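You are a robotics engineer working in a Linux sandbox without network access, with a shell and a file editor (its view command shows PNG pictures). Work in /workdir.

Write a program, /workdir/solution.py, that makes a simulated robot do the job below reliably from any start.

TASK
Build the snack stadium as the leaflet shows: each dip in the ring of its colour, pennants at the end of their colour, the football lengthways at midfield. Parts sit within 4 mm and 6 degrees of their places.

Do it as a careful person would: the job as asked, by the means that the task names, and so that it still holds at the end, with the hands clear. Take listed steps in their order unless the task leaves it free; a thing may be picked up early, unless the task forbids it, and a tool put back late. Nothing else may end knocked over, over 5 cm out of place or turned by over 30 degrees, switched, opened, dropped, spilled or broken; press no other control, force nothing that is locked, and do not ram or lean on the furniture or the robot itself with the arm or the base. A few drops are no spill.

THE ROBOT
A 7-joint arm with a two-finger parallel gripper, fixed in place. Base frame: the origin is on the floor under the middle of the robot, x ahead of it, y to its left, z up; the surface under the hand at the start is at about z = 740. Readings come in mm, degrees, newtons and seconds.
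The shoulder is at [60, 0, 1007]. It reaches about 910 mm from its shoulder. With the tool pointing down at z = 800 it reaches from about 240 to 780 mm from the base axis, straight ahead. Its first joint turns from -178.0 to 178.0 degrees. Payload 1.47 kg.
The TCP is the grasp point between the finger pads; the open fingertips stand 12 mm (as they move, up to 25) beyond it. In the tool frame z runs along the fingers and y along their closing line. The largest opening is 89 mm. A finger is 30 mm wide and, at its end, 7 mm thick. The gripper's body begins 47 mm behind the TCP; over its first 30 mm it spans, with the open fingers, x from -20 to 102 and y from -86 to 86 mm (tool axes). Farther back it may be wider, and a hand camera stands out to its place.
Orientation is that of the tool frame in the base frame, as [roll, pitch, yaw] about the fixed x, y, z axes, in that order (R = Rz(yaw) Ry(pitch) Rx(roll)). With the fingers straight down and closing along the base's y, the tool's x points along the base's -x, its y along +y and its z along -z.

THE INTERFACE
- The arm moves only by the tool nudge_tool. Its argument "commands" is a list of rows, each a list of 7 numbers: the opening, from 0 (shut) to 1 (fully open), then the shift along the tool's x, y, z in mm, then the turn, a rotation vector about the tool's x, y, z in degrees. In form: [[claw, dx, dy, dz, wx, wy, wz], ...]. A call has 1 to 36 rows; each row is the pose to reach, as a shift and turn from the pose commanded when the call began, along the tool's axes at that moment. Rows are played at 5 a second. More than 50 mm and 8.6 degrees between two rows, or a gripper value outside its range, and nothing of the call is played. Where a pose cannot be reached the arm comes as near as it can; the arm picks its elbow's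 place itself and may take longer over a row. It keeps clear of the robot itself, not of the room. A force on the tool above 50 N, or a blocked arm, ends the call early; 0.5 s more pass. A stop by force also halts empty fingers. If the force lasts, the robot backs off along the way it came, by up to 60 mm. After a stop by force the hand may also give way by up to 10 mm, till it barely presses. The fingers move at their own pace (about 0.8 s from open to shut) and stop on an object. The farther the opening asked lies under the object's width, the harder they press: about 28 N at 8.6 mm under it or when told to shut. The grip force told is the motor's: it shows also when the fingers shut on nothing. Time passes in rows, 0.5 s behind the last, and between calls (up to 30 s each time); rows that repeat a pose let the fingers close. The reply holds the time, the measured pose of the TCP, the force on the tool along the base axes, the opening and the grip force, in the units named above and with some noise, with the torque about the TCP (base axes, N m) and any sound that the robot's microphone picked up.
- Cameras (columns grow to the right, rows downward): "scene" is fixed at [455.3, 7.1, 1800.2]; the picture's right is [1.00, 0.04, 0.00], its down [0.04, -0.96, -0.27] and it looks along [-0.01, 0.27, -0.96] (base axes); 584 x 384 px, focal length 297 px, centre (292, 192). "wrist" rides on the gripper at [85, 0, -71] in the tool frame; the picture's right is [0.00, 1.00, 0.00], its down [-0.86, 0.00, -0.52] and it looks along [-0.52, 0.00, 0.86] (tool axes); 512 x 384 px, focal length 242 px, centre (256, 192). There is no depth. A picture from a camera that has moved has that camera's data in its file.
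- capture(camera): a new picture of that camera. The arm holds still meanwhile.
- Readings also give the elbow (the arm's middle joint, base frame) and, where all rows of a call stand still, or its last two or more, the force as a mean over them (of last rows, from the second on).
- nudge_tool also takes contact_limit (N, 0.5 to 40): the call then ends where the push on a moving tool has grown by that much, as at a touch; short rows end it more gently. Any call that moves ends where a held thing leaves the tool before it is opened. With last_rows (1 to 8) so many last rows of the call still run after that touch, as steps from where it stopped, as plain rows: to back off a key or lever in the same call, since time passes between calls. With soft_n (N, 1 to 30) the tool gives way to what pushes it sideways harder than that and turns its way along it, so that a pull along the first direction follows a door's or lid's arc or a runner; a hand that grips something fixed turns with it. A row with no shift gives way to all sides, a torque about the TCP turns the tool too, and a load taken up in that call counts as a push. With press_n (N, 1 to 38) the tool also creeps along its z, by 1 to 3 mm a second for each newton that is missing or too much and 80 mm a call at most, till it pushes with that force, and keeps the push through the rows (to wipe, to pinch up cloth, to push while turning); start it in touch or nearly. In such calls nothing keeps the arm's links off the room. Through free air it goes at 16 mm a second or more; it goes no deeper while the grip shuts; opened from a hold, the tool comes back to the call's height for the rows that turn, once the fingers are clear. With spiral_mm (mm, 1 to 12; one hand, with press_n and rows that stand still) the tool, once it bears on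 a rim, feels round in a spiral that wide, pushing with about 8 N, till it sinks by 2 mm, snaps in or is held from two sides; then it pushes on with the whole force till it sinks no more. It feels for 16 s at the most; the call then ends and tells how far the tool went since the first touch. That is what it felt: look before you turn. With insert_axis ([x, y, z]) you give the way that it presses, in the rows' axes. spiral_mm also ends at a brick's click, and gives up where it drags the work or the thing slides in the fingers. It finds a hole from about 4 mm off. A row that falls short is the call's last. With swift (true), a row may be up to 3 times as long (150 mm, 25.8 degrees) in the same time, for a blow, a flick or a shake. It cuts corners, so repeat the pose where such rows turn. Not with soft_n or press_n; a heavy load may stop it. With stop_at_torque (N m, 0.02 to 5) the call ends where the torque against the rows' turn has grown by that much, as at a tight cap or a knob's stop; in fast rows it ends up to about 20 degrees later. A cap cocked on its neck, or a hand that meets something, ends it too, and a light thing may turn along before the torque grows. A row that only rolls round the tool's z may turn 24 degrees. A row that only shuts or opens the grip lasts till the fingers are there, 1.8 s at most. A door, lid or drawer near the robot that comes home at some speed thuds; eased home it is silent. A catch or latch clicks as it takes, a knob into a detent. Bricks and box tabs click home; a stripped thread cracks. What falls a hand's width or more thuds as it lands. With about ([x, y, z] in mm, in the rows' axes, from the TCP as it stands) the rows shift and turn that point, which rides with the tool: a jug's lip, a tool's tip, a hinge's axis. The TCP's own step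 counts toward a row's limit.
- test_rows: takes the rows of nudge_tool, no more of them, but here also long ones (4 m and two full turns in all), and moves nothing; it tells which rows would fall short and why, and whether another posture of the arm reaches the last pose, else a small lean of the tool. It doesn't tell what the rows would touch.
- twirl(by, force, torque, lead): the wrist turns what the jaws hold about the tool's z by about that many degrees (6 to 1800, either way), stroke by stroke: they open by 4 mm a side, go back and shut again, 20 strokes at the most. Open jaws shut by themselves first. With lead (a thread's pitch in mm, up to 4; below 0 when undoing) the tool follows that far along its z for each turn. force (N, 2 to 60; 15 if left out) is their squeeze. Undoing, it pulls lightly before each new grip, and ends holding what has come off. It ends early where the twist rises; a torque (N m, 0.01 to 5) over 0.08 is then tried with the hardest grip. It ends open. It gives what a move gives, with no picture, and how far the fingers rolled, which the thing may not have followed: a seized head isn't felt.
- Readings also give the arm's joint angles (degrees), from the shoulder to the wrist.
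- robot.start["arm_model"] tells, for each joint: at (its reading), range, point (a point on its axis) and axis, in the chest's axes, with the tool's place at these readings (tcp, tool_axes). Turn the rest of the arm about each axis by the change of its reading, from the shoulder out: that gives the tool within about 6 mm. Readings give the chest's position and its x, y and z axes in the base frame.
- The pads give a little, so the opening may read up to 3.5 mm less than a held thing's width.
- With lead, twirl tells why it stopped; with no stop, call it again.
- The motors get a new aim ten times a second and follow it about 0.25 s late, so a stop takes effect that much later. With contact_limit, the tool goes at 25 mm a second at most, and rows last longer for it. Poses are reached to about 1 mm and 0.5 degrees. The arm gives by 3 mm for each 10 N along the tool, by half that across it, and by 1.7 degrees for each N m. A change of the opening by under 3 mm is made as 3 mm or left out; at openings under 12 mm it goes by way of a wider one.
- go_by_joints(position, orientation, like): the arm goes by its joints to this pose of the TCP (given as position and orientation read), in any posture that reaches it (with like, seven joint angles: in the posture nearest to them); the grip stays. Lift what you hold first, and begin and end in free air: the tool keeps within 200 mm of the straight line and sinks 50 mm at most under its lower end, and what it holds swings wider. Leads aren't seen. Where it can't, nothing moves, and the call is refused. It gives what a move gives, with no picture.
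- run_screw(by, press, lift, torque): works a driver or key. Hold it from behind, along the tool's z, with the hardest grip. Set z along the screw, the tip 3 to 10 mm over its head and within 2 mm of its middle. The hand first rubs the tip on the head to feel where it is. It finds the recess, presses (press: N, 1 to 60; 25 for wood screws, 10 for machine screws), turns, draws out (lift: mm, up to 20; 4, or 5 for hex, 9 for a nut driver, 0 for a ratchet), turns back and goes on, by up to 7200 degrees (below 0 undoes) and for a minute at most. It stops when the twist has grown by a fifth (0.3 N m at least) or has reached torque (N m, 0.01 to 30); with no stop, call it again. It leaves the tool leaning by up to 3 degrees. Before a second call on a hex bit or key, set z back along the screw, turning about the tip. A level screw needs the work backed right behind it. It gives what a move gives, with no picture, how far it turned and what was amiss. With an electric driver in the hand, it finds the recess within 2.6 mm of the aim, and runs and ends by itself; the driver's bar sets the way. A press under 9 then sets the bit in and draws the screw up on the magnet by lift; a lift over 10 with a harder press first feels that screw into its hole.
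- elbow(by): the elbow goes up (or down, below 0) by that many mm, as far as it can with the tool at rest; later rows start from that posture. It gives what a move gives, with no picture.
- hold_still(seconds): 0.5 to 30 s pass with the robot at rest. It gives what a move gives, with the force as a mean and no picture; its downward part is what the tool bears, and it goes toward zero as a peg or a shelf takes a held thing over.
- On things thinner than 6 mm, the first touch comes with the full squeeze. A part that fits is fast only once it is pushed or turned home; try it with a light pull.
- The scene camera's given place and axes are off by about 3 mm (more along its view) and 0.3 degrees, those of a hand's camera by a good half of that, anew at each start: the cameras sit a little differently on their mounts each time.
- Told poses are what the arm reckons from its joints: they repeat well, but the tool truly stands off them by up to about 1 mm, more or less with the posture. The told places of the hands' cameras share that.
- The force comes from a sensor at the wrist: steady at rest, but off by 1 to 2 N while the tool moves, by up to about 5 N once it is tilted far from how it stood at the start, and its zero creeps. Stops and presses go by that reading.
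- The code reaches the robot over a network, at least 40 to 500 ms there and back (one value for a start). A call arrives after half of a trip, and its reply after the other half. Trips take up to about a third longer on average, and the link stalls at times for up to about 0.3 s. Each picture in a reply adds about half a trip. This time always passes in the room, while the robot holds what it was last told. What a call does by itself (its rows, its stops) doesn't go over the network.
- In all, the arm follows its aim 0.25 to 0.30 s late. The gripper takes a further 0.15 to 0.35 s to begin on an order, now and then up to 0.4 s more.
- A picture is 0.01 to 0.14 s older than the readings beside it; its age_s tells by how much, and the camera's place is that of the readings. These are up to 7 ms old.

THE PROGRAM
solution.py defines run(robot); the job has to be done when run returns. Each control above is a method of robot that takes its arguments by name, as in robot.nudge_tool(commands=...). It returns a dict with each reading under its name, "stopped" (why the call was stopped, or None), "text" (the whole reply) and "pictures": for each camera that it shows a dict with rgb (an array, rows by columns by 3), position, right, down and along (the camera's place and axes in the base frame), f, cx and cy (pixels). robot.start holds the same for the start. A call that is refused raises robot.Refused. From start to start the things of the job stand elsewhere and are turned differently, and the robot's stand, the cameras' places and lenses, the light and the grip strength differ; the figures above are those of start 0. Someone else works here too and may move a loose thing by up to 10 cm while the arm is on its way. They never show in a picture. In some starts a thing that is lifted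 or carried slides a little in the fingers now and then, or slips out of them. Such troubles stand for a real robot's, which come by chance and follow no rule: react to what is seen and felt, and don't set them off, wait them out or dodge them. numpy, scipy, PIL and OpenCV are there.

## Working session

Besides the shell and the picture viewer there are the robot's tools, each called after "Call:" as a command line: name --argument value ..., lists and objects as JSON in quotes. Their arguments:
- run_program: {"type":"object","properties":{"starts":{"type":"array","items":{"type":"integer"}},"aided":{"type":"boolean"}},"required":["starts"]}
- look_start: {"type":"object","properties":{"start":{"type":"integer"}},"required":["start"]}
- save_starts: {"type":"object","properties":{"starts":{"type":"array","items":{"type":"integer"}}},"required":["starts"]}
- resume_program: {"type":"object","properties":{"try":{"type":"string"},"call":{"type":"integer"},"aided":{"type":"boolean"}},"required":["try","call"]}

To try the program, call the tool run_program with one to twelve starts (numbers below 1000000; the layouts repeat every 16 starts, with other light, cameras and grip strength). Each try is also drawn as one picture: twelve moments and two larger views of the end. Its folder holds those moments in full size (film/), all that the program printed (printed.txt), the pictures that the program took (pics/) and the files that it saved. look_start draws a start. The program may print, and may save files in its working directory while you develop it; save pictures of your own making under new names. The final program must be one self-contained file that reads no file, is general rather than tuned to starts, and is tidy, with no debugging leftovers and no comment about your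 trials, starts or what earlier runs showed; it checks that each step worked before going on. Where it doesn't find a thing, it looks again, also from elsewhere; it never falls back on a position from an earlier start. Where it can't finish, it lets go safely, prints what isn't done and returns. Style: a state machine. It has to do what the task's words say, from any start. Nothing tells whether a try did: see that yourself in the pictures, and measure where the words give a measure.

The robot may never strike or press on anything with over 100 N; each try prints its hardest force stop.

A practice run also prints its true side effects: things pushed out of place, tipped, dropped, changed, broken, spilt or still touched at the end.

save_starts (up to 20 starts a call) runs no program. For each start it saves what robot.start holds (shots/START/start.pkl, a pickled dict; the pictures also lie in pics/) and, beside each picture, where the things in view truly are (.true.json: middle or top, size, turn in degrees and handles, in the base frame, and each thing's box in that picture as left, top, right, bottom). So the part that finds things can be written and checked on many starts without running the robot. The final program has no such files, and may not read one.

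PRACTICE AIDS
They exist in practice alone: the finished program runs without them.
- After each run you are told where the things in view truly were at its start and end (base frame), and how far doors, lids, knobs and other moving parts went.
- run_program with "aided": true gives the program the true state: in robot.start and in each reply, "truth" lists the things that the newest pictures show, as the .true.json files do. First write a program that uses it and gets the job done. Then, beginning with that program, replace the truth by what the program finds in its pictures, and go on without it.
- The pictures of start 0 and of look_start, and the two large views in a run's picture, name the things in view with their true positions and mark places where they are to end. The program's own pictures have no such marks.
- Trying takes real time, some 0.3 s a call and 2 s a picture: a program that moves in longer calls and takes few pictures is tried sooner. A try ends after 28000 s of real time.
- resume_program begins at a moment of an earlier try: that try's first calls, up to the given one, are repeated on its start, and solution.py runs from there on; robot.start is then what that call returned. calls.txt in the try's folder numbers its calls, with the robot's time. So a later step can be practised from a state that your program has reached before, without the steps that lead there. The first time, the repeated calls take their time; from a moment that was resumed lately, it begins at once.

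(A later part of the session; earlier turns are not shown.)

```bash
cd /workdir && wc -l src/*.py && cat src/_head.py src/a_geometry.py src/b_shapes.py
```

```text
   11 src/_head.py
   64 src/a_geometry.py
  297 src/b_shapes.py
  272 src/c_vision.py
   86 src/d_parts.py
   63 src/e_hunt.py
  146 src/e_world.py
  146 src/f_arm.py
   61 src/g_plan.py
  493 src/h_job.py
 1639 total
"""Builds the snack stadium of the leaflet."""

from dataclasses import dataclass, field
from enum import Enum, auto
from functools import cached_property, lru_cache

import cv2
import numpy as np
from scipy.optimize import least_squares
from scipy.spatial import ConvexHull
from scipy.spatial.transform import Rotation
# ---------------------------------------------------------------- geometry

UP = np.array([0.0, 0.0, 1.0])
inv = np.linalg.inv
norm = np.linalg.norm


def pose(position=(0, 0, 0), rotation=np.eye(3)):
    T = np.eye(4)
    T[:3, :3], T[:3, 3] = rotation, position
    return T


def shift(x, y, z):
    return pose((x, y, z))


def turn(axis, degrees):
    return pose(rotation=Rotation.from_euler(axis, degrees, degrees=True).as_matrix())


def flat(x, y, z, yaw):
    return shift(x, y, z) @ turn("z", yaw)


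def twist(step):
    """The pose of six numbers: a shift in mm and a rotation vector in degrees."""
    return pose(step[:3], Rotation.from_rotvec(step[3:], degrees=True).as_matrix())


def untwist(T):
    return np.r_[T[:3, 3], Rotation.from_matrix(T[:3, :3]).as_rotvec(degrees=True)]


def apply(T, points):
    return np.asarray(points, float) @ T[:3, :3].T + T[:3, 3]


def unit(v):
    return v / np.maximum(norm(v, axis=-1, keepdims=True), 1e-9)


def wrap(degrees):
    return (degrees + 180) % 360 - 180


def bearing(v):
    return np.degrees(np.arctan2(v[1], v[0]))


def swing(a, b):
    """The smallest turn that takes direction a to direction b."""
    axis = np.cross(a, b)
    return twist(np.r_[0, 0, 0, unit(axis) * np.degrees(np.arctan2(norm(axis), a @ b))])


def about(point, T):
    return shift(*point) @ T @ shift(*-np.asarray(point, float))


def gap(A, B):
    """Distance in mm and angle in degrees between two poses."""
    step = untwist(inv(A) @ B)
    return norm(step[:3]), norm(step[3:])
# ---------------------------------------------------------------- shapes

def rectangle(hx, hy, z, x=0, y=0):
    return np.array([(x + a * hx, y + b * hy, z) for a, b in ((1, 1), (-1, 1), (-1, -1), (1, -1))], float)


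def circle(r, z, x=0, y=0, n=16):
    a = np.arange(n) * 2 * np.pi / n
    return np.c_[x + r * np.cos(a), y + r * np.sin(a), np.full(n, z)]


def lattice(*axes):
    return np.stack(np.meshgrid(*axes, indexing="ij"), -1).reshape(-1, len(axes)).astype(float)


def span(low, high, step):
    return np.linspace(low, high, int(np.ceil((high - low) / step)) + 1)


class Shape:
    """A rigid thing in its own frame: edges to look for, convex solids, and spots of known paint."""

    def __init__(self, spacing=2.5, **coats):
        """Coats name the paints of its surface, each with the height where it begins."""
        self.spacing, self.coats = spacing, coats
        self.points = self.directions = self.corners = np.zeros((0, 3))
        self.lathes, self.fillings, self.solids, self.spots = [], [], [], []

    def edges(self, points, directions):
        self.points = np.r_[self.points, points]
        self.directions = np.r_[self.directions, unit(np.broadcast_to(directions, points.shape))]

    def line(self, a, b):
        length = norm(b - a)
        rim = min(2.0, 0.3 * length)
        self.edges(a + unit(b - a) * span(rim, length - rim, self.spacing)[:, None], b - a)

    def loop(self, corners):
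        for a, b in zip(corners, np.roll(corners, -1, 0)):
            self.line(a, b)

    def ring(self, r, z, x=0, y=0):
        points = circle(r, z, x, y, max(12, int(6.3 * r / self.spacing)))
        self.edges(points, np.cross(UP, points - (x, y, z)))

    def solid(self, *corners):
        corners = np.concatenate(corners)
        self.solids.append((corners, np.unique(ConvexHull(corners).equations.round(4), axis=0)))
        self.corners = np.r_[self.corners, corners]

    def cage(self, a, b):
        self.loop(a)
        self.loop(b)
        for p, q in zip(a, b):
            self.line(p, q)

    def box(self, hx, hy, z0, z1, x=0, y=0, edges=True):
        ends = rectangle(hx, hy, z0, x, y), rectangle(hx, hy, z1, x, y)
        self.solid(*ends)
        if edges:
            self.cage(*ends)

    def lathe(self, radii, heights, frame=np.eye(4)):
        """A convex body of revolution about the frame's z; its edges depend on the viewpoint."""
        z = span(heights[0], heights[-1], self.spacing)
        r = np.interp(z, heights, radii)
        self.lathes.append((frame, (r[1:] + r[:-1]) / 2, (z[1:] + z[:-1]) / 2, np.diff(r) / np.diff(z)))
        self.solid(*(apply(frame, circle(0.97 * a, b, n=12)) for a, b in list(zip(radii, heights))))

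    def filling(self, r, z, brim):
        """The edge of what fills a cup, which shows only against the far wall."""
        self.fillings.append((circle(r, z, n=int(6.3 * r / self.spacing)), r, brim))

    def paint(self, name, xs, ys, zs, weight=1.0):
        """Spots that show this paint, or with a negative weight spots that must not."""
        self.spots.append((name, lattice(xs, ys, zs), weight))

    @cached_property
    def middle(self):
        return shift(0, 0, self.corners[:, 2].max() / 2)

    @cached_property
    def skin(self):
        """Points all over the solids' faces."""
        points = []
        for corners, _ in self.solids:
            for a, b, c in corners[ConvexHull(corners).simplices]:
                n = int(max(norm(b - a), norm(c - a), norm(c - b)) / 6) + 1
                u, v = lattice(range(n + 1), range(n + 1)).T / n
                points.append((a + np.outer(u, b - a) + np.outer(v, c - a))[u + v < 1.001])
        points = np.concatenate(points)
        return points[np.unique(np.round(points / 3), axis=0, return_index=True)[1]]

    def depth(self, points):
        """How deep each point lies inside the solids; below 0 outside."""
        return np.max([-(points @ planes[:, :3].T + planes[:, 3]).max(1) for _, planes in self.solids], 0)

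    def outline(self, eye):
        """Edge points and their directions for an eye given in the thing's frame."""
        points, directions = [self.points], [self.directions]
        for frame, r, z, slope in self.lathes:
            e = apply(inv(frame), eye)
            cosine = (r + slope * (e[2] - z)) / max(np.hypot(e[0], e[1]), 1e-6)
            keep = abs(cosine) < 1
            for side in (1, -1):
                a = np.arctan2(e[1], e[0]) + side * np.arccos(cosine[keep])
                p = np.c_[r[keep] * np.cos(a), r[keep] * np.sin(a), z[keep]]
                points.append(apply(frame, p))
                directions.append(unit(np.cross(np.c_[np.cos(a), np.sin(a), -slope[keep]], e - p)) @ frame[:3, :3].T)
        for edge, r, brim in self.fillings:
            seen = edge + (eye - edge) * (brim - edge[0, 2]) / max(eye[2] - edge[0, 2], 10)
            keep = norm(seen[:, :2], axis=1) < r
            points.append(seen[keep])
            directions.append(unit(np.cross(UP, edge[keep])))
        return np.concatenate(points), np.concatenate(directions)


DECK = 12.0
RINGS = {"red": (-62, 74), "green": (62, 74), "yellow": (-62, -74), "white": (62, -74)}
CORNERS = [(-150, 110), (150, 110), (150, -110), (-150, -110)]
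GOAL_PEGS = [(-113, 0), (113, 0)]
TOWER_HEIGHT, WALL_HEIGHT = 75.0, 58.0


def board_shape():
    s = Shape(4)
    s.box(169.4, 129.5, 0, DECK - 0.3, edges=False)
    s.loop(rectangle(169.4, 129.5, DECK - 0.3))
    s.loop(rectangle(132.5, 39.4, DECK + 0.55))
    for colour, (x, y) in RINGS.items():
        s.solid(circle(27.5, DECK, x, y), circle(27.5, DECK + 6, x, y))
        s.paint(colour, span(x - 12, x + 12, 8), span(y - 12, y + 12, 8), [DECK], 0.5)
    for places, half, top, height in ((CORNERS, 6.05, 4.25, 30.3), (GOAL_PEGS, 5.05, 3.2, 12.4)):
        for x, y in places:
            foot, neck, head = (rectangle(w, w, DECK + z, x, y) for w, z in ((half, 0), (half, height - 3.2), (top, height)))
            s.solid(foot, neck, head)
            s.cage(foot, neck)
    s.paint("grass", span(-83, 83, 18.5), span(-30, 30, 10), [DECK])
    s.paint("blue", [-125, -100], span(-30, 30, 6), [DECK])
    s.paint("orange", [125, 100], span(-30, 30, 6), [DECK])
    s.paint("wood", span(-120, 120, 10), [-116, 116], [DECK])
    return s


def dip_shape(colour):
    s = Shape(slate=0, **{colour: 35})
    s.lathe([22.2, 23.6], [2, 30])
    s.solid(circle(24.6, 31), circle(24.6, 35.4))
    s.ring(21.25, 0.8)
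    s.ring(25, 35.5)
    s.ring(22.65, 35.5)
    s.filling(22.35, 32.9, 35.5)
    s.paint(colour, span(-12, 12, 4), span(-12, 12, 4), [35.5])
    return s


def goal_shape():
    s = Shape(yellow=0)
    s.box(13.9, 13.9, 0, 17)
    s.box(4.4, 4.4, 17, 60)
    s.box(5.9, 31.9, 60, 70)
    for y in (-29.25, 29.25):
        s.lathe([2.9, 2.9], [70, 103.2], shift(0, y, 0))
        s.ring(2.9, 103.2, 0, y)
    s.paint("yellow", [-3, 0, 3], span(-28, 28, 3), [70])
    s.paint("yellow", [-11, 11], span(-11, 11, 3), [17], 0.5)
    return s


def football_shape():
    s = Shape(brown=0)
    t = np.sin(np.linspace(-1.4, 1.4, 11))
    s.lathe(21.7 * (1 - abs(t) ** 2.23) ** 0.73, 35.45 * t, shift(0, 0, 17.9) @ turn("y", 90))
    s.paint("brown", span(-16, 16, 4), [-14, -11, 11, 14], [30], 0.6)
    s.paint("brown", [-27, -24, 24, 27], [-3, 0, 3], [28], 0.4)
    return s


def tower_shape():
    def section(half, slot, z):
        side = [(half, -half, z), (half, -slot, z), (11, -slot, z), (11, slot, z), (half, slot, z)]
        return np.concatenate([apply(turn("z", a), side) for a in (0, 90, 180, 270)])

    s = Shape(slate=0)
    s.loop(section(17.35, 3.5, 0))
    s.loop(section(17.95, 3.5, TOWER_HEIGHT))
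    for foot, top in zip(section(17.7, 3.9, 0), section(17.7, 3.9, TOWER_HEIGHT)):
        s.line(foot, top)
    s.ring(6.3, TOWER_HEIGHT)
    s.loop(rectangle(6.5, 6.5, 0))
    s.box(10.95, 10.95, 0.3, TOWER_HEIGHT, edges=False)
    for x, y in lattice([-10.63, 10.63], [-10.63, 10.63]):
        s.box(6.67, 6.67, 0.3, TOWER_HEIGHT, x, y, edges=False)
    s.paint("slate", [-15, -11, -8, 8, 11, 15], [-15, -11, -8, 8, 11, 15], [TOWER_HEIGHT])
    return s


def wall_shape(half):
    s = Shape(grass=0, crowd=9, black=51, wood=57)
    s.box(half, 3, 0.3, WALL_HEIGHT - 0.3)
    s.paint("wood", span(3 - half, half - 3, 2), [0], [WALL_HEIGHT])
    s.paint("wood", np.r_[span(-half - 20, -half - 3, 2), span(half + 3, half + 20, 2)], [0], [WALL_HEIGHT], -0.5)
    return s


def scoreboard_shape():
    s = Shape(black=0)
    section = np.array([(0, 10.7, 0), (0, 10.7, 54), (0, -10.7, 54), (0, -10.7, 0),
                        (0, -3.6, 0), (0, -3.6, 13.6), (0, 3.6, 13.6), (0, 3.6, 0)])
    s.cage(section - (44.6, 0, 0), section + (44.6, 0, 0))
    s.box(44.6, 10.7, 13.6, 54, edges=False)
    for y in (-7.15, 7.15):
        s.box(44.6, 3.55, 0, 13.6, 0, y, edges=False)
    s.paint("black", span(-40, 40, 4), span(-7, 7, 3.5), [54])
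    return s


def pennant_shape(colour):
    """The flag points along x."""
    s = Shape(2, wood=0, **{colour: 55})
    s.lathe([5.85, 5.85], [1, 54.6])
    s.lathe([6.05, 6.05], [54.6, 86.9])
    for r, z in ((5.85, 0.5), (6.05, 54.6), (6.05, 86.9), (4.2, 89.6)):
        s.ring(r, z)
    s.solid(circle(5.8, 86.9, n=8), circle(4.2, 89.6, n=8))
    flag = np.array([(6, 0, 56.3), (48.8, 0, 70.2), (6, 0, 84.7)])
    s.solid(flag + (0, 1, 0), flag - (0, 1, 0))
    for y in (-1, 1):
        s.line(flag[0] + (0, y, 0), flag[1] + (0, y, 0))
        s.line(flag[1] + (0, y, 0), flag[2] + (0, y, 0))
    s.paint("wood", [-2, 0, 2], [-2, 0, 2], [89])
    s.paint(colour, span(8, 40, 2), [0], [70])
    s.paint(colour, span(8, 20, 2), [0], [64], 0.5)
    s.paint(colour, span(8, 20, 2), [0], [77], 0.5)
    return s


def holder_shape():
    s = Shape(4)
    s.box(82, 22, 0, 28)
    s.paint("wood", span(-76, 76, 6), [-16, -10, 10, 16], [28])
    s.paint("wood", span(-76, 76, 6), [-34, 34], [28], -0.3)
    s.paint("wood", [-94, 94], span(-16, 16, 4), [28], -0.3)
    return s


def rack_bay_shape():
    """The stretch of the rack that bears one wall."""
    s = Shape()
    s.box(80, 20, 0, 7.5)
    for x, y in lattice([-70, 70], [-8, 8]):
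        s.box(7, 3.7, 7.5, 24, x, y)
    return s


def leaflet_shape():
    s = Shape(8)
    sheet = apply(turn("x", 60), rectangle(210, 148.5, 0, 0, 148.5))
    s.loop(sheet)
    s.solid(sheet, sheet[:2] * (1, 1, 0))
    for up in span(15, 280, 45):
        s.paint("paper", span(-195, 195, 15), [up * 0.5], [up * 0.866])
    for up in span(15, 280, 90):
        s.paint("paper", [-235, 235], [up * 0.5], [up * 0.866], -0.5)
    s.paint("paper", span(-195, 195, 15), [-15], [0], -2)
    return s


def fingertip(opening):
    """How far the fingertips stand beyond the TCP."""
    return np.sqrt(3025 - (opening / 2 - 9) ** 2) - 29.9


def fingers_shape(opening):
    """Fingers and their links in the tool frame."""
    s = Shape(5)
    tip, pad = fingertip(opening), opening / 2
    elbow = np.interp(opening, [12, 89], [58, 86]), np.interp(opening, [12, 50, 89], [-42, -50, -68])
    for side in (1, -1):
        def level(half, y0, y1, z):
            return rectangle(half, (y1 - y0) / 2, z, 0, side * (y0 + y1) / 2)
        s.solid(level(15, pad, pad + 7, tip), level(15, pad, pad + 7, tip - 13))
        s.solid(level(15, pad, pad + 13, tip - 13), level(15, pad, pad + 13, tip - 40))
        s.solid(level(15, pad + 2, pad + 13, tip - 40), level(15, pad + 2, pad + 33, tip - 58), level(15, pad + 2, pad + 33, tip - 68))
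        s.solid(level(8, pad + 20, pad + 33, tip - 56), level(8, 30, elbow[0], elbow[1] + 4), level(8, 30, elbow[0], elbow[1] - 15))
    return s


@lru_cache(None)
def hand_shape(opening):
    """Fingers, body, wrist and camera in the tool frame."""
    s = fingers_shape(opening)
    s.box(21, 50, -78, -47, edges=False)
    s.box(47, 50, -150, -78, -9, edges=False)
    s.box(48, 48, -200, -150, edges=False)
    s.box(17, 14, -98, -65, 91, edges=False)
    return s
```

```bash
cd /workdir && cat src/c_vision.py src/d_parts.py
```

```text
# ---------------------------------------------------------------- vision

PAINTS = {"red": (138, 52, 44), "green": (122, 141, 62), "yellow": (193, 150, 43), "white": (208, 202, 191),
          "grass": (57, 116, 61), "blue": (50, 78, 147), "orange": (205, 101, 41), "wood": (193, 166, 121),
          "brown": (100, 58, 38), "slate": (87, 89, 89), "black": (57, 55, 54), "paper": (172, 170, 158),
          "crowd": (150, 147, 145)}
QUARTER = np.array([[0, 1], [-1, 0]])


def tint(rgb):
    """Two ratios of colour, which light and shade hardly change, and the brightness."""
    r, g, b = np.log(np.moveaxis(np.asarray(rgb, np.float32), -1, 0).clip(0) + 15)
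    return r - g, b - g, (r + g + b) / 3


def likeness(tints, paint):
    red, blue, light = tint(PAINTS[paint])
    widths = 0.07 + 0.2 * abs(red), 0.07 + 0.3 * abs(blue), 0.45
    return np.exp(-0.5 * sum(((a - b) / w) ** 2 for a, b, w in zip(tints, (red, blue, light), widths)))


def told_camera(shot):
    return pose(shot["position"], Rotation.from_matrix(np.c_[shot["right"], shot["down"], shot["along"]]).as_matrix())


class Picture:
    """A picture of the wrist camera, with where camera and hand were."""

    def __init__(self, shot, camera, tool, opening):
        self.camera, self.tool = camera, tool
        self.lens = np.array([[shot["f"], 0, shot["cx"] - 0.5], [0, shot["f"], shot["cy"] - 0.5], [0, 0, 1]])
        self.image = cv2.GaussianBlur(np.asarray(shot["rgb"], np.float32), (0, 0), 0.6)
        self.fingers = [(fingers_shape(round(opening)), tool)]
        self.clear = np.zeros(self.image.shape[:2], np.float32)
        self.clear[2:366, 2:-2] = 1
        for corners, _ in self.fingers[0][0].solids:
            cv2.fillConvexPoly(self.clear, cv2.convexHull(self.project(apply(tool, corners)).round().astype(np.int32)), 0)
        self.clear = cv2.erode(self.clear, np.ones((5, 5)))

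    @property
    def eye(self):
        return self.camera[:3, 3]

    @cached_property
    def tints(self):
        return tint(self.image)

    def project(self, points):
        q = apply(inv(self.camera), points) @ self.lens.T
        return q[..., :2] / np.maximum(q[..., 2:], 1.0)

    def inside(self, uv):
        return (uv > 4).all(-1) & (uv[..., 0] < self.image.shape[1] - 5) & (uv[..., 1] < 364)

    def plan_view(self, source, corner, cell, size, z):
        """Source, laid onto a level grid at height z; columns run along x and rows along y."""
        grid = np.array([[cell, 0, corner[0]], [0, cell, corner[1]], [0, 0, z], [0, 0, 1]])
        return cv2.warpPerspective(source, self.lens @ inv(self.camera)[:3] @ grid, tuple(size),
                                   flags=cv2.INTER_LINEAR | cv2.WARP_INVERSE_MAP)


def sample(image, uv):
    uv = uv.astype(np.float32)
    return cv2.remap(image, uv[..., 0], uv[..., 1], cv2.INTER_CUBIC, borderMode=cv2.BORDER_REPLICATE)


def hidden(points, eye, bodies, margin):
    """Which points lie behind the solids of the bodies, each grown by margin."""
    result = np.zeros(len(points), bool)
    for shape, at in bodies:
        p, e = apply(inv(at), points), apply(inv(at), eye)
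        low, high = shape.corners.min(0), shape.corners.max(0)
        middle = (low + high) / 2 - e
        near = np.flatnonzero(norm(np.cross(unit(p - e), middle), axis=1) < norm(high - low) / 2 + 3)
        for _, planes in shape.solids if len(near) else ():
            a = p[near] @ planes[:, :3].T + planes[:, 3] - margin
            b = e @ planes[:, :3].T + planes[:, 3] - margin
            t = a / np.where(a == b, 1e-9, a - b)
            result[near] |= np.where(a > b, t, 0).max(1).clip(0) < np.where(a <= b, t, 1).min(1).clip(None, 1)
    return result


def visible_edges(shape, at, picture, others):
    """The thing's edge points that the picture can show: in space, in the picture, and their normals there."""
    points, directions = shape.outline(apply(inv(at), picture.eye))
    points, directions = apply(at, points), directions @ at[:3, :3].T
    uv = picture.project(points)
    along = picture.project(points + 0.1 * directions) - uv
    keep = picture.inside(uv) & (norm(along, axis=1) * norm(points - picture.eye, axis=1) > 0.02 * picture.lens[0, 0])
    keep[keep] = ~hidden(points[keep], picture.eye, [(shape, at)], -0.2)
    keep[keep] = ~hidden(points[keep] + 3 * unit(picture.eye - points[keep]), picture.eye, others + picture.fingers, 0.7)
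    return points[keep], uv[keep], unit(along[keep]) @ QUARTER


def nearest_edges(picture, uv, normals, reach):
    """Offset along each normal to the likeliest edge within reach, and that edge's strength."""
    steps = np.arange(-reach - 1, reach + 1.01, 0.5)
    across = uv[:, None] + normals[:, None] * steps[:, None]
    along = (normals @ QUARTER)[:, None]
    profile = sum(sample(picture.image, across + k * along) for k in (-1, 0, 1)) / 3
    slope = norm(profile[:, 2:] - profile[:, :-2], axis=2)
    peaks = (slope[:, 1:-1] >= slope[:, 2:]) & (slope[:, 1:-1] > slope[:, :-2])
    rank = peaks * np.sqrt(slope[:, 1:-1]) * np.exp(-0.7 * (steps[2:-2] / reach) ** 2)
    best, rows = rank.argmax(1) + 1, np.arange(len(uv))
    a, b, c = (slope[rows, best + k] for k in (-1, 0, 1))
    return steps[best + 1] + 0.25 * (a - c) / np.minimum(a - 2 * b + c, -1e-6), b * peaks.any(1)


@lru_cache(None)
def scatter(x=0, y=0, z=0, pitch=0, yaw=0):
    """A grid of small moves that reaches this far (mm, degrees) each way."""
    steps = [span(-far, far, step) if far else [0] for far, step in ((x, 1), (y, 1), (z, 1), (0, 1), (pitch, 2), (yaw, 2))]
    return np.array([twist(step) for step in lattice(*steps)])


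def seek(shape, start, pictures, moves, others=()):
    """Of the start moved by each of the moves (base frame), the pose whose edges lie best on the pictures'."""
    scores = np.zeros(len(moves))
    for picture in pictures:
        points, _, normals = visible_edges(shape, start, picture, list(others))
        if len(points) >= 25:
            chosen = slice(None, None, len(points) // 150 + 1)
            uv = picture.project(points[chosen] @ moves[:, :3, :3].transpose(0, 2, 1) + moves[:, None, :3, 3])
            across, along = (norm(sample(picture.image, uv + d) - sample(picture.image, uv - d), axis=2)
                             for d in (normals[chosen], normals[chosen] @ QUARTER))
            scores += ((across - along).clip(0) / (across + 15)).mean(1)
    poses = moves @ start
    return poses[np.argmax(scores - 0.001 * norm(poses[:, :3, 3] - start[:3, 3], axis=1))]


@dataclass
class Fit:
    at: np.ndarray
    support: float = 0.0
    count: int = 0


def fit(shape, start, pictures, spread, others=(), frame=None, reaches=(4, 3, 2, 1.5, 1.5), prior=None):
    """Draw the thing's edges onto those in the pictures.

    Spread tells how far (mm and degrees, along and about the frame's axes) it may be from the prior pose.
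    """
    prior = start if prior is None else prior
    frame = prior if frame is None else frame
    stiffness = np.diag(1 / np.square(spread))
    result = Fit(start)
    for reach in reaches:
        rows, offsets, strengths = [], [], []
        for picture in pictures:
            points, uv, normals = visible_edges(shape, result.at, picture, list(others))
            if len(points) == 0:
                continue
            offset, strength = nearest_edges(picture, uv, normals, reach)
            pull = np.stack([((picture.project(points + 0.01 * axis) - uv) * normals).sum(1) * 100 for axis in frame[:3, :3].T], 1)
            rows.append(np.c_[pull, np.radians(np.cross(apply(inv(frame), points), pull))])
            offsets.append(offset)
            strengths.append(strength)
        if sum(map(len, rows)) < 8:
            return Fit(start)
        J, offset, strength = map(np.concatenate, (rows, offsets, strengths))
        so_far = untwist(inv(frame) @ result.at @ inv(prior) @ frame)
        trust = np.clip((strength - 2) / 12, 0, 1)
        step = np.zeros(6)
        for _ in range(6):
            weight = trust / (1 + ((offset - J @ step) / (0.3 * reach)) ** 2) ** 2 / reach ** 2 * 2
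            information = J.T @ (J * weight[:, None])
            step = np.linalg.solve(information + stiffness, J.T @ (weight * offset) - stiffness @ so_far)
        good = (abs(offset - J @ step) < 0.7) * np.clip((strength - 2) / 6, 0, 1)
        result = Fit(frame @ twist(step) @ inv(frame) @ result.at, good.mean(), len(good))
    return result


def calibrate(pictures, fits):
    """How the wrist camera sits off its told place, from views of one thing out of different directions."""
    def misfit(x):
        mount, thing = twist(x[:6]), fits[0].at @ twist(x[6:])
        terms = [x[:6] / [1.5, 1.5, 1.5, 0.15, 0.15, 0.15]]
        for picture, seen in zip(pictures, fits):
            error = untwist(inv(thing) @ picture.camera @ mount @ inv(picture.camera) @ seen.at)
            terms.append(error / [0.3, 0.3, 0.3, 0.07, 0.07, 0.05])
        return np.concatenate(terms)

    best = least_squares(misfit, np.zeros(12), loss="soft_l1", f_scale=2).x
    return twist(best[:6]), fits[0].at @ twist(best[6:])


def paint_match(shape, at, pictures, others=()):
    """How well the thing's painted spots show their paints, from 0 to 1."""
    total = weights = 0.0
    for paint, spots, weight in shape.spots:
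        points, seen = apply(at, spots), []
        for picture in pictures:
            uv = picture.project(points)
            shown = picture.inside(uv) & ~hidden(points + UP, picture.eye, list(others) + picture.fingers, 0.5)
            if shown.any():
                seen.extend(likeness(tint(sample(picture.image, uv[None, shown])), paint)[0])
        if seen:
            total, weights = total + weight * np.mean(seen), weights + max(weight, 0)
    return total / max(weights, 0.1)


def edge_tensor(image):
    """Each pixel's slope of colour: its direction as a doubled angle (two maps) and its squared strength."""
    gx, gy = (cv2.Sobel(image, -1, *order, scale=0.25) for order in ((1, 0), (0, 1)))
    return np.dstack([part @ np.ones(3, np.float32) for part in (gx * gx - gy * gy, 2 * gx * gy, gx * gx + gy * gy)])


class Sweep:
    """Several pictures laid onto level grids: whatever lies at a grid's height looks the same in all of them."""

    def __init__(self, pictures, middle, half, cell):
        self.pictures, self.cell = pictures, cell
        self.corner = np.asarray(middle[:2]) - half
        self.size = np.full(2, int(2 * half / cell) + 1)
        self.levels = {}

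    def cover(self, z):
        return [picture.plan_view(picture.clear, self.corner, self.cell, self.size, z) for picture in self.pictures]

    def level(self, z):
        """Edge directions as doubled angles (two maps)."""
        if z not in self.levels:
            edges, cover = np.zeros((*self.size, 2), np.float32), self.cover(z)
            for picture, weight in zip(self.pictures, cover):
                x, y, width, height = cv2.boundingRect((weight > 0).astype(np.uint8))
                if width:
                    size, window = np.array([width, height]), np.s_[y:y + height, x:x + width]
                    fine = picture.plan_view(picture.image, self.corner + self.cell * np.array([x - 0.25, y - 0.25]), self.cell / 2, 2 * size, z)
                    tensor = cv2.GaussianBlur(cv2.resize(edge_tensor(fine), tuple(size), interpolation=cv2.INTER_AREA), (3, 3), 0.6)
                    edges[window] += tensor[..., :2] * (weight[window] / (tensor[..., 2] + 150))[..., None]
            self.levels[z] = edges / (sum(cover) + 0.2)[..., None]
        return self.levels[z]

    def painted(self, paint, z):
        cover = self.cover(z)
        views = (picture.plan_view(likeness(picture.tints, paint).astype(np.float32), self.corner, self.cell, self.size, z)
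                 for picture in self.pictures)
        return sum(view * weight for view, weight in zip(views, cover)) / (sum(cover) + 0.2)

    def correlate(self, source, points, weights):
        cells = np.round(points[:, :2] / self.cell).astype(int)
        radius = abs(cells).max()
        kernel = np.zeros((2 * radius + 1,) * 2, np.float32)
        np.add.at(kernel, (cells[:, 1] + radius, cells[:, 0] + radius), weights)
        return cv2.filter2D(source.astype(np.float32), -1, kernel, borderType=cv2.BORDER_CONSTANT)

    def candidates(self, shape, rest, period, most):
        """The likeliest poses of a thing that lies as in rest, but anywhere and turned by up to period degrees."""
        points, directions = shape.outline(apply(inv(rest), rest[:3, 3] + 1e4 * UP))
        points, directions = apply(rest, points), directions @ rest[:3, :3].T
        eyes = circle(300, rest[2, 3] + 600, n=5)
        keep = (abs(directions[:, 2]) < 0.3) & (sum(~hidden(points, eye, [(shape, rest)], -1.5) for eye in eyes) >= 4)
        points, doubled = points[keep], 2 * np.arctan2(directions[keep, 1], directions[keep, 0]) + np.pi
        heights = 3 * np.round(points[:, 2] / 3)
        levels, counts = np.unique(heights, return_counts=True)
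        levels = levels[counts > 0.25 * counts.max()]
        paints = [(self.painted(paint, 3 * round(apply(rest, spots)[:, 2].mean() / 3)), apply(rest, spots), weight)
                  for paint, spots, weight in shape.spots]
        size = norm(points[:, :2], axis=1).max()
        yaws = span(0, period, np.degrees(2.5 * self.cell / size))[:-1] if period else [0]
        best, which = np.zeros((2, *self.size), np.float32)
        for yaw in yaws:
            turned, angles = apply(turn("z", yaw), points), doubled + 2 * np.radians(yaw)
            edge = sum(self.correlate(self.level(z)[..., k], turned[heights == z], wave(angles[heights == z]) / np.isin(heights, levels).sum())
                       for z in levels for k, wave in enumerate((np.cos, np.sin)))
            colour = sum(self.correlate(source, apply(turn("z", yaw), spots), weight / len(spots)) for source, spots, weight in paints)
            score = edge.clip(0) * colour.clip(0) / sum(max(weight, 0) for *_, weight in paints)
            best, which = np.maximum(best, score), np.where(score > best, yaw, which)
        rows, columns = np.nonzero((best == cv2.dilate(best, np.ones((9, 9)))) & (best > 0.01))
        order = np.argsort(-best[rows, columns])[:most]
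        return [(best[r, c], flat(*self.corner + self.cell * np.array([c, r]), 0, which[r, c]) @ rest)
                for r, c in zip(rows[order], columns[order])]
# ---------------------------------------------------------------- parts and their places

FLIP = turn("x", 180)
PADS = (0, 0, 12)


@dataclass(eq=False)
class Grip:
    tool: np.ndarray
    width: float
    cost: float


def grips(width, heights, tilts, yaws=(0,), xs=(0,), cost=0.0):
    """Grips from above, the preferred values first. Tilt raises the camera's side about the closing line."""
    return [Grip(turn("z", yaw) @ shift(x, 0, height) @ FLIP @ about(PADS, turn("y", tilt)), width,
                 cost + 0.7 * i + 0.6 * j + 0.3 * k + 1.5 * n)
            for i, height in enumerate(heights) for j, tilt in enumerate(tilts)
            for k, x in enumerate(xs) for n, yaw in enumerate(yaws)]


@dataclass(eq=False)
class Kind:
    name: str
    shape: Shape
    period: int                 # it looks the same after this turn; 0 for a round thing
    cell: float = 2             # the grid on which it is searched
    stands: float = 0           # height of its foot over the table as it is supplied
    grips: list = field(default_factory=list)
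    entry: float = 0            # how far over its seat it first meets what takes it
    squeeze: float = 12         # how far under its width the jaws are asked to shut
    press: float = 6            # the push that counts as a touch
    wobble: float = 0.3         # how freely it turns about the upright between the pads
    tolerance: float = 3.5      # how far off its place it may seem and still be left

    @property
    def turns(self):
        return [turn("z", angle) for angle in range(0, 360, self.period or 15)]


TILTS = (0, 10, 20, 28, 35, 42, -10, -20)
BOARD = Kind("board", board_shape(), 360, cell=8)
LEAFLET = Kind("leaflet", leaflet_shape(), 360, cell=8)
HOLDER = Kind("pennant holder", holder_shape(), 180, cell=3)
RACK_BAY = rack_bay_shape()
DIPS = {colour: Kind(colour + " dip", dip_shape(colour), 0, grips=grips(50, (35, 39), (0, 10, 20, 30, -10)),
                     entry=6, squeeze=5, press=4) for colour in RINGS}
GOAL = Kind("goal post", goal_shape(), 180, entry=12.4,
            grips=grips(12, (72, 78), TILTS, yaws=(90,)) + grips(64, (80, 88), TILTS, cost=5))
FOOTBALL = Kind("football", football_shape(), 180, grips=grips(43.4, (29, 32), (0, 10, 20, 30, -10)),
                entry=1, squeeze=5.4, press=3, wobble=2, tolerance=2.3)
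TOWER = Kind("tower", tower_shape(), 90, grips=grips(36, (66, 73), TILTS), entry=30.3)
LONG_WALL = Kind("long wall", wall_shape(137.6), 180, cell=3, stands=8, entry=TOWER_HEIGHT,
                 grips=grips(6, (54, 58, 62, 66), (22, 15, 30, 5), xs=(20, 12)))
SHORT_WALL = Kind("short wall", wall_shape(97.6), 180, cell=3, stands=8, entry=TOWER_HEIGHT,
                  grips=grips(6, (54, 58, 62, 65), (8, 15, 0, 25), xs=(15, 20, 26)))
SCOREBOARD = Kind("scoreboard", scoreboard_shape(), 180, grips=grips(22, (50, 56), TILTS), entry=14, tolerance=2.3)
PENNANTS = {colour: Kind(colour + " pennant", pennant_shape(colour), 360, stands=6, entry=23, wobble=4,
                         grips=grips(12.2, (79, 85), TILTS, yaws=(0, 180))) for colour in ("blue", "orange")}
WALLS = (LONG_WALL, SHORT_WALL)


@dataclass(eq=False)
class Slot:
    step: int
    kind: Kind
    seat: np.ndarray
    attempts: int = 0

    def __str__(self):
        return "the {} at ({:.0f}, {:.0f}) on the board".format(self.kind.name, *self.seat[:2, 3])


def leaflet_steps():
    """Every part's seat on the board, whose x runs from the blue end to the orange one, in the leaflet's order."""
    slots = [Slot(2, DIPS[colour], shift(x, y, DECK + 0.5)) for colour, (x, y) in RINGS.items()]
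    slots += [Slot(3, GOAL, shift(x, y, DECK + 0.5)) for x, y in GOAL_PEGS]
    slots += [Slot(4, FOOTBALL, shift(0, 0, DECK + 0.5))]
    slots += [Slot(5, TOWER, shift(x, y, DECK)) for x, y in CORNERS]
    slots += [Slot(6, LONG_WALL, shift(0, y, DECK)) for y in (110, -110)]
    slots += [Slot(6, SHORT_WALL, flat(x, 0, DECK, 90)) for x in (150, -150)]
    slots += [Slot(7, SCOREBOARD, shift(0, 110, DECK + WALL_HEIGHT - SCOREBOARD.entry))]
    for x, y in CORNERS:
        kind = PENNANTS["orange" if x > 0 else "blue"]
        slots.append(Slot(8, kind, flat(x, y, DECK + TOWER_HEIGHT - kind.entry, 0 if x > 0 else 180)))
    return slots
```

```bash
cd /workdir && cat src/e_hunt.py src/e_world.py
```

```text
# ---------------------------------------------------------------- finding a part that has tumbled

VIEWPOINTS = unit(np.array([(np.sqrt(1 - z * z) * np.cos(2.4 * k), np.sqrt(1 - z * z) * np.sin(2.4 * k), z)
                            for k, z in enumerate(np.linspace(-0.995, 0.995, 200))], np.float32))
EDGE_POINTS, COAT_POINTS = 40, 24


@lru_cache(None)
def aspects(shape):
    """What shows of the thing from each of the viewpoints: edge points, the same moved along their edges, and coated spots."""
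    random, points, coats = np.random.default_rng(0), [], []
    for direction in VIEWPOINTS:
        eye = shape.middle[:3, 3] + 330 * direction
        edges, along = shape.outline(eye)
        shown = np.flatnonzero(~hidden(edges, eye, [(shape, np.eye(4))], -0.2) & (abs(along @ direction) < 0.9))
        shown = shown[np.linspace(0, len(shown) - 1, EDGE_POINTS).astype(int)]
        around = unit(np.cross(direction, np.eye(3)))[:, None] * np.array([-1.5, 1.5])[:, None]
        inner = np.all([hidden(shape.skin + side - 200 * direction, eye + 1e4 * direction, [(shape, np.eye(4))], 0) for side in around.reshape(-1, 3)], 0)
        front = ~hidden(shape.skin, eye, [(shape, np.eye(4))], -0.2)
        weights = front * (0.05 + inner)
        spots = shape.skin[random.choice(len(weights), COAT_POINTS, p=weights / weights.sum())]
        points.append(np.r_[edges[shown], edges[shown] + along[shown], spots])
        coats.append(np.searchsorted(list(shape.coats.values())[1:], spots[:, 2]))
    return np.pad(points, ((0, 0), (0, 0), (0, 1)), constant_values=1).transpose(0, 2, 1).astype(np.float32), np.array(coats)


class Hunt:
    """Rates many poses of one thing at once, by its edges and its coats in several pictures."""

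    def __init__(self, shape, pictures, known):
        self.shape, self.pictures, self.layers = shape, pictures, []
        for picture in pictures:
            free = picture.clear.copy()
            for other, at in known:
                for corners, _ in other.solids:
                    if apply(inv(picture.camera) @ at, corners)[:, 2].min() > 20:
                        cv2.fillConvexPoly(free, cv2.convexHull(picture.project(apply(at, corners)).round().astype(np.int32)), 0)
            free = cv2.erode(free, np.ones((3, 3)))
            tensor = edge_tensor(picture.image)
            edges = tensor[..., :2] * (free / (cv2.GaussianBlur(tensor[..., 2], (0, 0), 1) + 150))[..., None]
            coats = [likeness(picture.tints, paint) * free for paint in shape.coats]
            self.layers.append(np.dstack([free, edges, *coats]).astype(np.float32))

    def focus(self, blur):
        self.maps = [cv2.GaussianBlur(layers, (0, 0), blur).reshape(-1, layers.shape[2]) for layers in self.layers]

    def rate(self, poses):
        points, coats = aspects(self.shape)
        poses, n = poses.astype(np.float32), EDGE_POINTS
        middles = (poses @ self.shape.middle[:, 3].astype(np.float32))[:, :3]
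        edge, coat, seen = np.zeros((3, len(poses)), np.float32)
        for picture, maps in zip(self.pictures, self.maps):
            aspect = (((picture.eye.astype(np.float32) - middles)[:, None] @ poses[:, :3, :3])[:, 0] @ VIEWPOINTS.T).argmax(1)
            q = (picture.lens @ inv(picture.camera)[:3]).astype(np.float32) @ poses @ points[aspect]
            u, v = (q[:, k] / np.maximum(q[:, 2], 1) for k in (0, 1))
            du, dv = u[:, n:2 * n] - u[:, :n], v[:, n:2 * n] - v[:, :n]
            height, width = picture.clear.shape
            cells = ((v + 0.5).clip(0, height - 1).astype(np.int32) * width + (u + 0.5).clip(0, width - 1).astype(np.int32)) * maps.shape[1]
            free, cosine, sine = (maps.take(cells[:, :n] + k) for k in range(3))
            edge += (((dv * dv - du * du) * cosine - 2 * du * dv * sine) / (du * du + dv * dv + 1e-6)).mean(1)
            coat += maps.take(cells[:, 2 * n:] + 3 + coats[aspect]).mean(1)
            seen += free.mean(1)
        return edge.clip(0) * (coat + 0.05 * seen) / (seen + 1) ** 2
# ---------------------------------------------------------------- what stands where

NOMINAL_TABLE = 740.0
ON_TABLE = (4, 4, 0.6, 0.15, 0.15, 5)


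class Thing:
    """One thing. Its pose is kept relative to the board once it stands on it, and is None while it is lost."""

    def __init__(self, kind):
        self.kind, self.shape = kind, kind.shape
        self.base = self.local = self.last_seen = self.slot = None

    @property
    def at(self):
        return self.local if self.base is None or self.local is None else self.base.last_seen @ self.local

    def put(self, at, base=None):
        self.base, self.last_seen = base, at
        self.local = at if base is None else inv(base.last_seen) @ at

    def lose(self):
        self.last_seen = self.last_seen if self.local is None else self.at
        self.base = self.local = self.slot = None


class Terrain:
    """The height of everything on the table, grown by each of three margins."""

    CELL, HALF, MARGINS = 2, 800, (2, 6, 14)

    def __init__(self, bodies, middle, floor):
        self.corner = middle[:2] - self.HALF
        heights = np.full((2 * self.HALF // self.CELL,) * 2, floor, np.float32)
        for shape, at in bodies:
            for corners, planes in shape.solids:
                cells = self.cells(apply(at, corners))
                grid = lattice(*(range(low, high + 1) for low, high in zip(cells.min(0), cells.max(0))))
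                planes = planes @ inv(at)
                slack = 1.0 - (grid * self.CELL + self.corner) @ planes[:, :2].T - planes[:, 3]
                rising = planes[:, 2] > -1e-3
                top = (slack[:, rising] / planes[rising, 2].clip(1e-3)).min(1)
                foot = (slack[:, ~rising] / planes[~rising, 2]).max(1, initial=-1e9)
                keep = top > np.maximum(foot, floor)
                np.maximum.at(heights, tuple(grid[keep].astype(int).T), top[keep] - 1.0)
        self.maps = [cv2.dilate(heights, cv2.getStructuringElement(cv2.MORPH_ELLIPSE, (margin + 1,) * 2)) + margin
                     for margin in self.MARGINS]

    def cells(self, points):
        return np.round((points[:, :2] - self.corner) / self.CELL).astype(int).clip(0, 2 * self.HALF // self.CELL - 1)

    def rise(self, points):
        """How far the points would have to rise to keep each margin."""
        i, j = self.cells(points).T
        return [(heights[i, j] - points[:, 2]).max() for heights in self.maps]


class World:
    def __init__(self, slots, middle):
        self.middle, self.ground = middle, shift(*middle)
        self.board, self.rack = Thing(BOARD), []
        kinds = sorted((slot.kind for slot in slots), key=lambda kind: -np.ptp(kind.shape.corners, axis=0).max())
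        self.things = [self.board, Thing(LEAFLET), Thing(HOLDER)] + [Thing(kind) for kind in kinds]

    @property
    def table(self):
        return self.ground[2, 3]

    def level(self, T, height=0.0):
        """The pose, set upright at this height over the table."""
        T = inv(self.ground) @ T
        return self.ground @ flat(T[0, 3], T[1, 3], height, bearing(T[:3, 0]))

    def bodies(self, *without):
        return self.rack + [(thing.shape, thing.at) for thing in self.things if thing.at is not None and thing not in without]

    def terrain(self, *without):
        return Terrain(self.bodies(*without), self.middle, self.table)

    def lost(self):
        return [thing for thing in self.things if thing.at is None]

    def overlaps(self, shape, at):
        points = apply(at, shape.skin[::3])
        return any((other.depth(apply(inv(there), points)) > -2).mean() > 0.35 for other, there in self.bodies())

    def measure(self, thing, start, pictures, spread=ON_TABLE, reaches=(5, 3, 2, 1.5, 1.5), prior=None):
        """Fit the thing in the pictures; returns the fit and how well its paint matches there."""
        others = self.bodies(thing)
        found = fit(thing.shape, start, pictures, spread, others, reaches=reaches, prior=prior)
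        if found.support < 0.75 and found.count >= 25 and 2 <= spread[0] <= 5:
            moves = start @ scatter(x=2 * spread[0], y=2 * spread[1], yaw=4 * bool(thing.kind.period)) @ inv(start)
            start = seek(thing.shape, start if prior is None else prior, pictures, moves, others)
            other = fit(thing.shape, start, pictures, spread, others, reaches=(2.5, 1.5, 1.5))
            found = other if other.support > found.support + 0.1 else found
        return found, paint_match(thing.shape, found.at, pictures, others)

    def find(self, things, pictures, middle, half):
        """Search the pictures for these lost things, within a square around middle."""
        sweeps = {}
        for kind in dict.fromkeys(thing.kind for thing in things):
            wanted = [thing for thing in things if thing.kind is kind]
            sweep = sweeps.setdefault(kind.cell, Sweep(pictures, middle, half, kind.cell))
            rest = shift(0, 0, self.table + kind.stands)
            spread = ON_TABLE if kind.cell < 4 else (16, 16, 3, 0.6, 0.6, 20)
            ranked = []
            for score, start in sweep.candidates(kind.shape, rest, kind.period, 2 * len(wanted) + 4):
                if self.overlaps(kind.shape, start):
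                    continue
                start = self.level(start, kind.stands)
                if kind in PENNANTS.values():
                    start = max((start @ turn("z", yaw) for yaw in range(0, 360, 10)),
                                key=lambda T: paint_match(kind.shape, T, pictures))
                found, paint = self.measure(wanted[0], start, pictures, spread, (kind.cell + 2, 4, 3, 2, 1.5))
                if found.support > 0.42 and found.support * paint > 0.19:
                    ranked.append((score * found.support * paint, found.at))
            for _, at in sorted(ranked, key=lambda entry: -entry[0]):
                if wanted and not self.overlaps(kind.shape, at):
                    wanted.pop().put(self.level(at, kind.stands))
                    if kind in WALLS and len(self.rack) < 4:
                        self.rack.append((RACK_BAY, self.level(at)))

    def anchor(self, picture):
        """Correct the picture's camera pose by where the board shows in it."""
        found, _ = self.measure(self.board, self.board.at, [picture], (2, 2, 2, 0.3, 0.3, 0.5))
        if found.support > 0.5:
            picture.camera = self.board.at @ inv(found.at) @ picture.camera

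    def unmoved(self, thing, pictures):
        """Whether the pictures fail to show that the thing has left its place."""
        found = fit(thing.shape, thing.at, pictures, (1.5, 1.5, 1, 0.3, 0.3, 1.5), self.bodies(thing), reaches=(2.5, 1.5))
        return found.count < 25 or found.support > 0.45

    def confirm(self, thing, pictures):
        """Refresh where the thing stands. False where the pictures show that it is gone, None where they can't tell."""
        if thing.base is not None:
            found, paint = self.measure(thing, thing.at, pictures, (0.6, 0.6, 0.3, 0.2, 0.2, 1.5), (2.5, 1.5, 1.5))
        else:
            height = min((0, thing.kind.stands), key=lambda z: abs(self.table + z - thing.at[2, 3]))
            found, paint = self.measure(thing, thing.at, pictures, prior=self.level(thing.at, height))
        if found.count < 25:
            return None
        if found.support < 0.4:
            return False if found.support < 0.25 or paint < 0.3 else None
        thing.put(found.at, thing.base)
        return True
```

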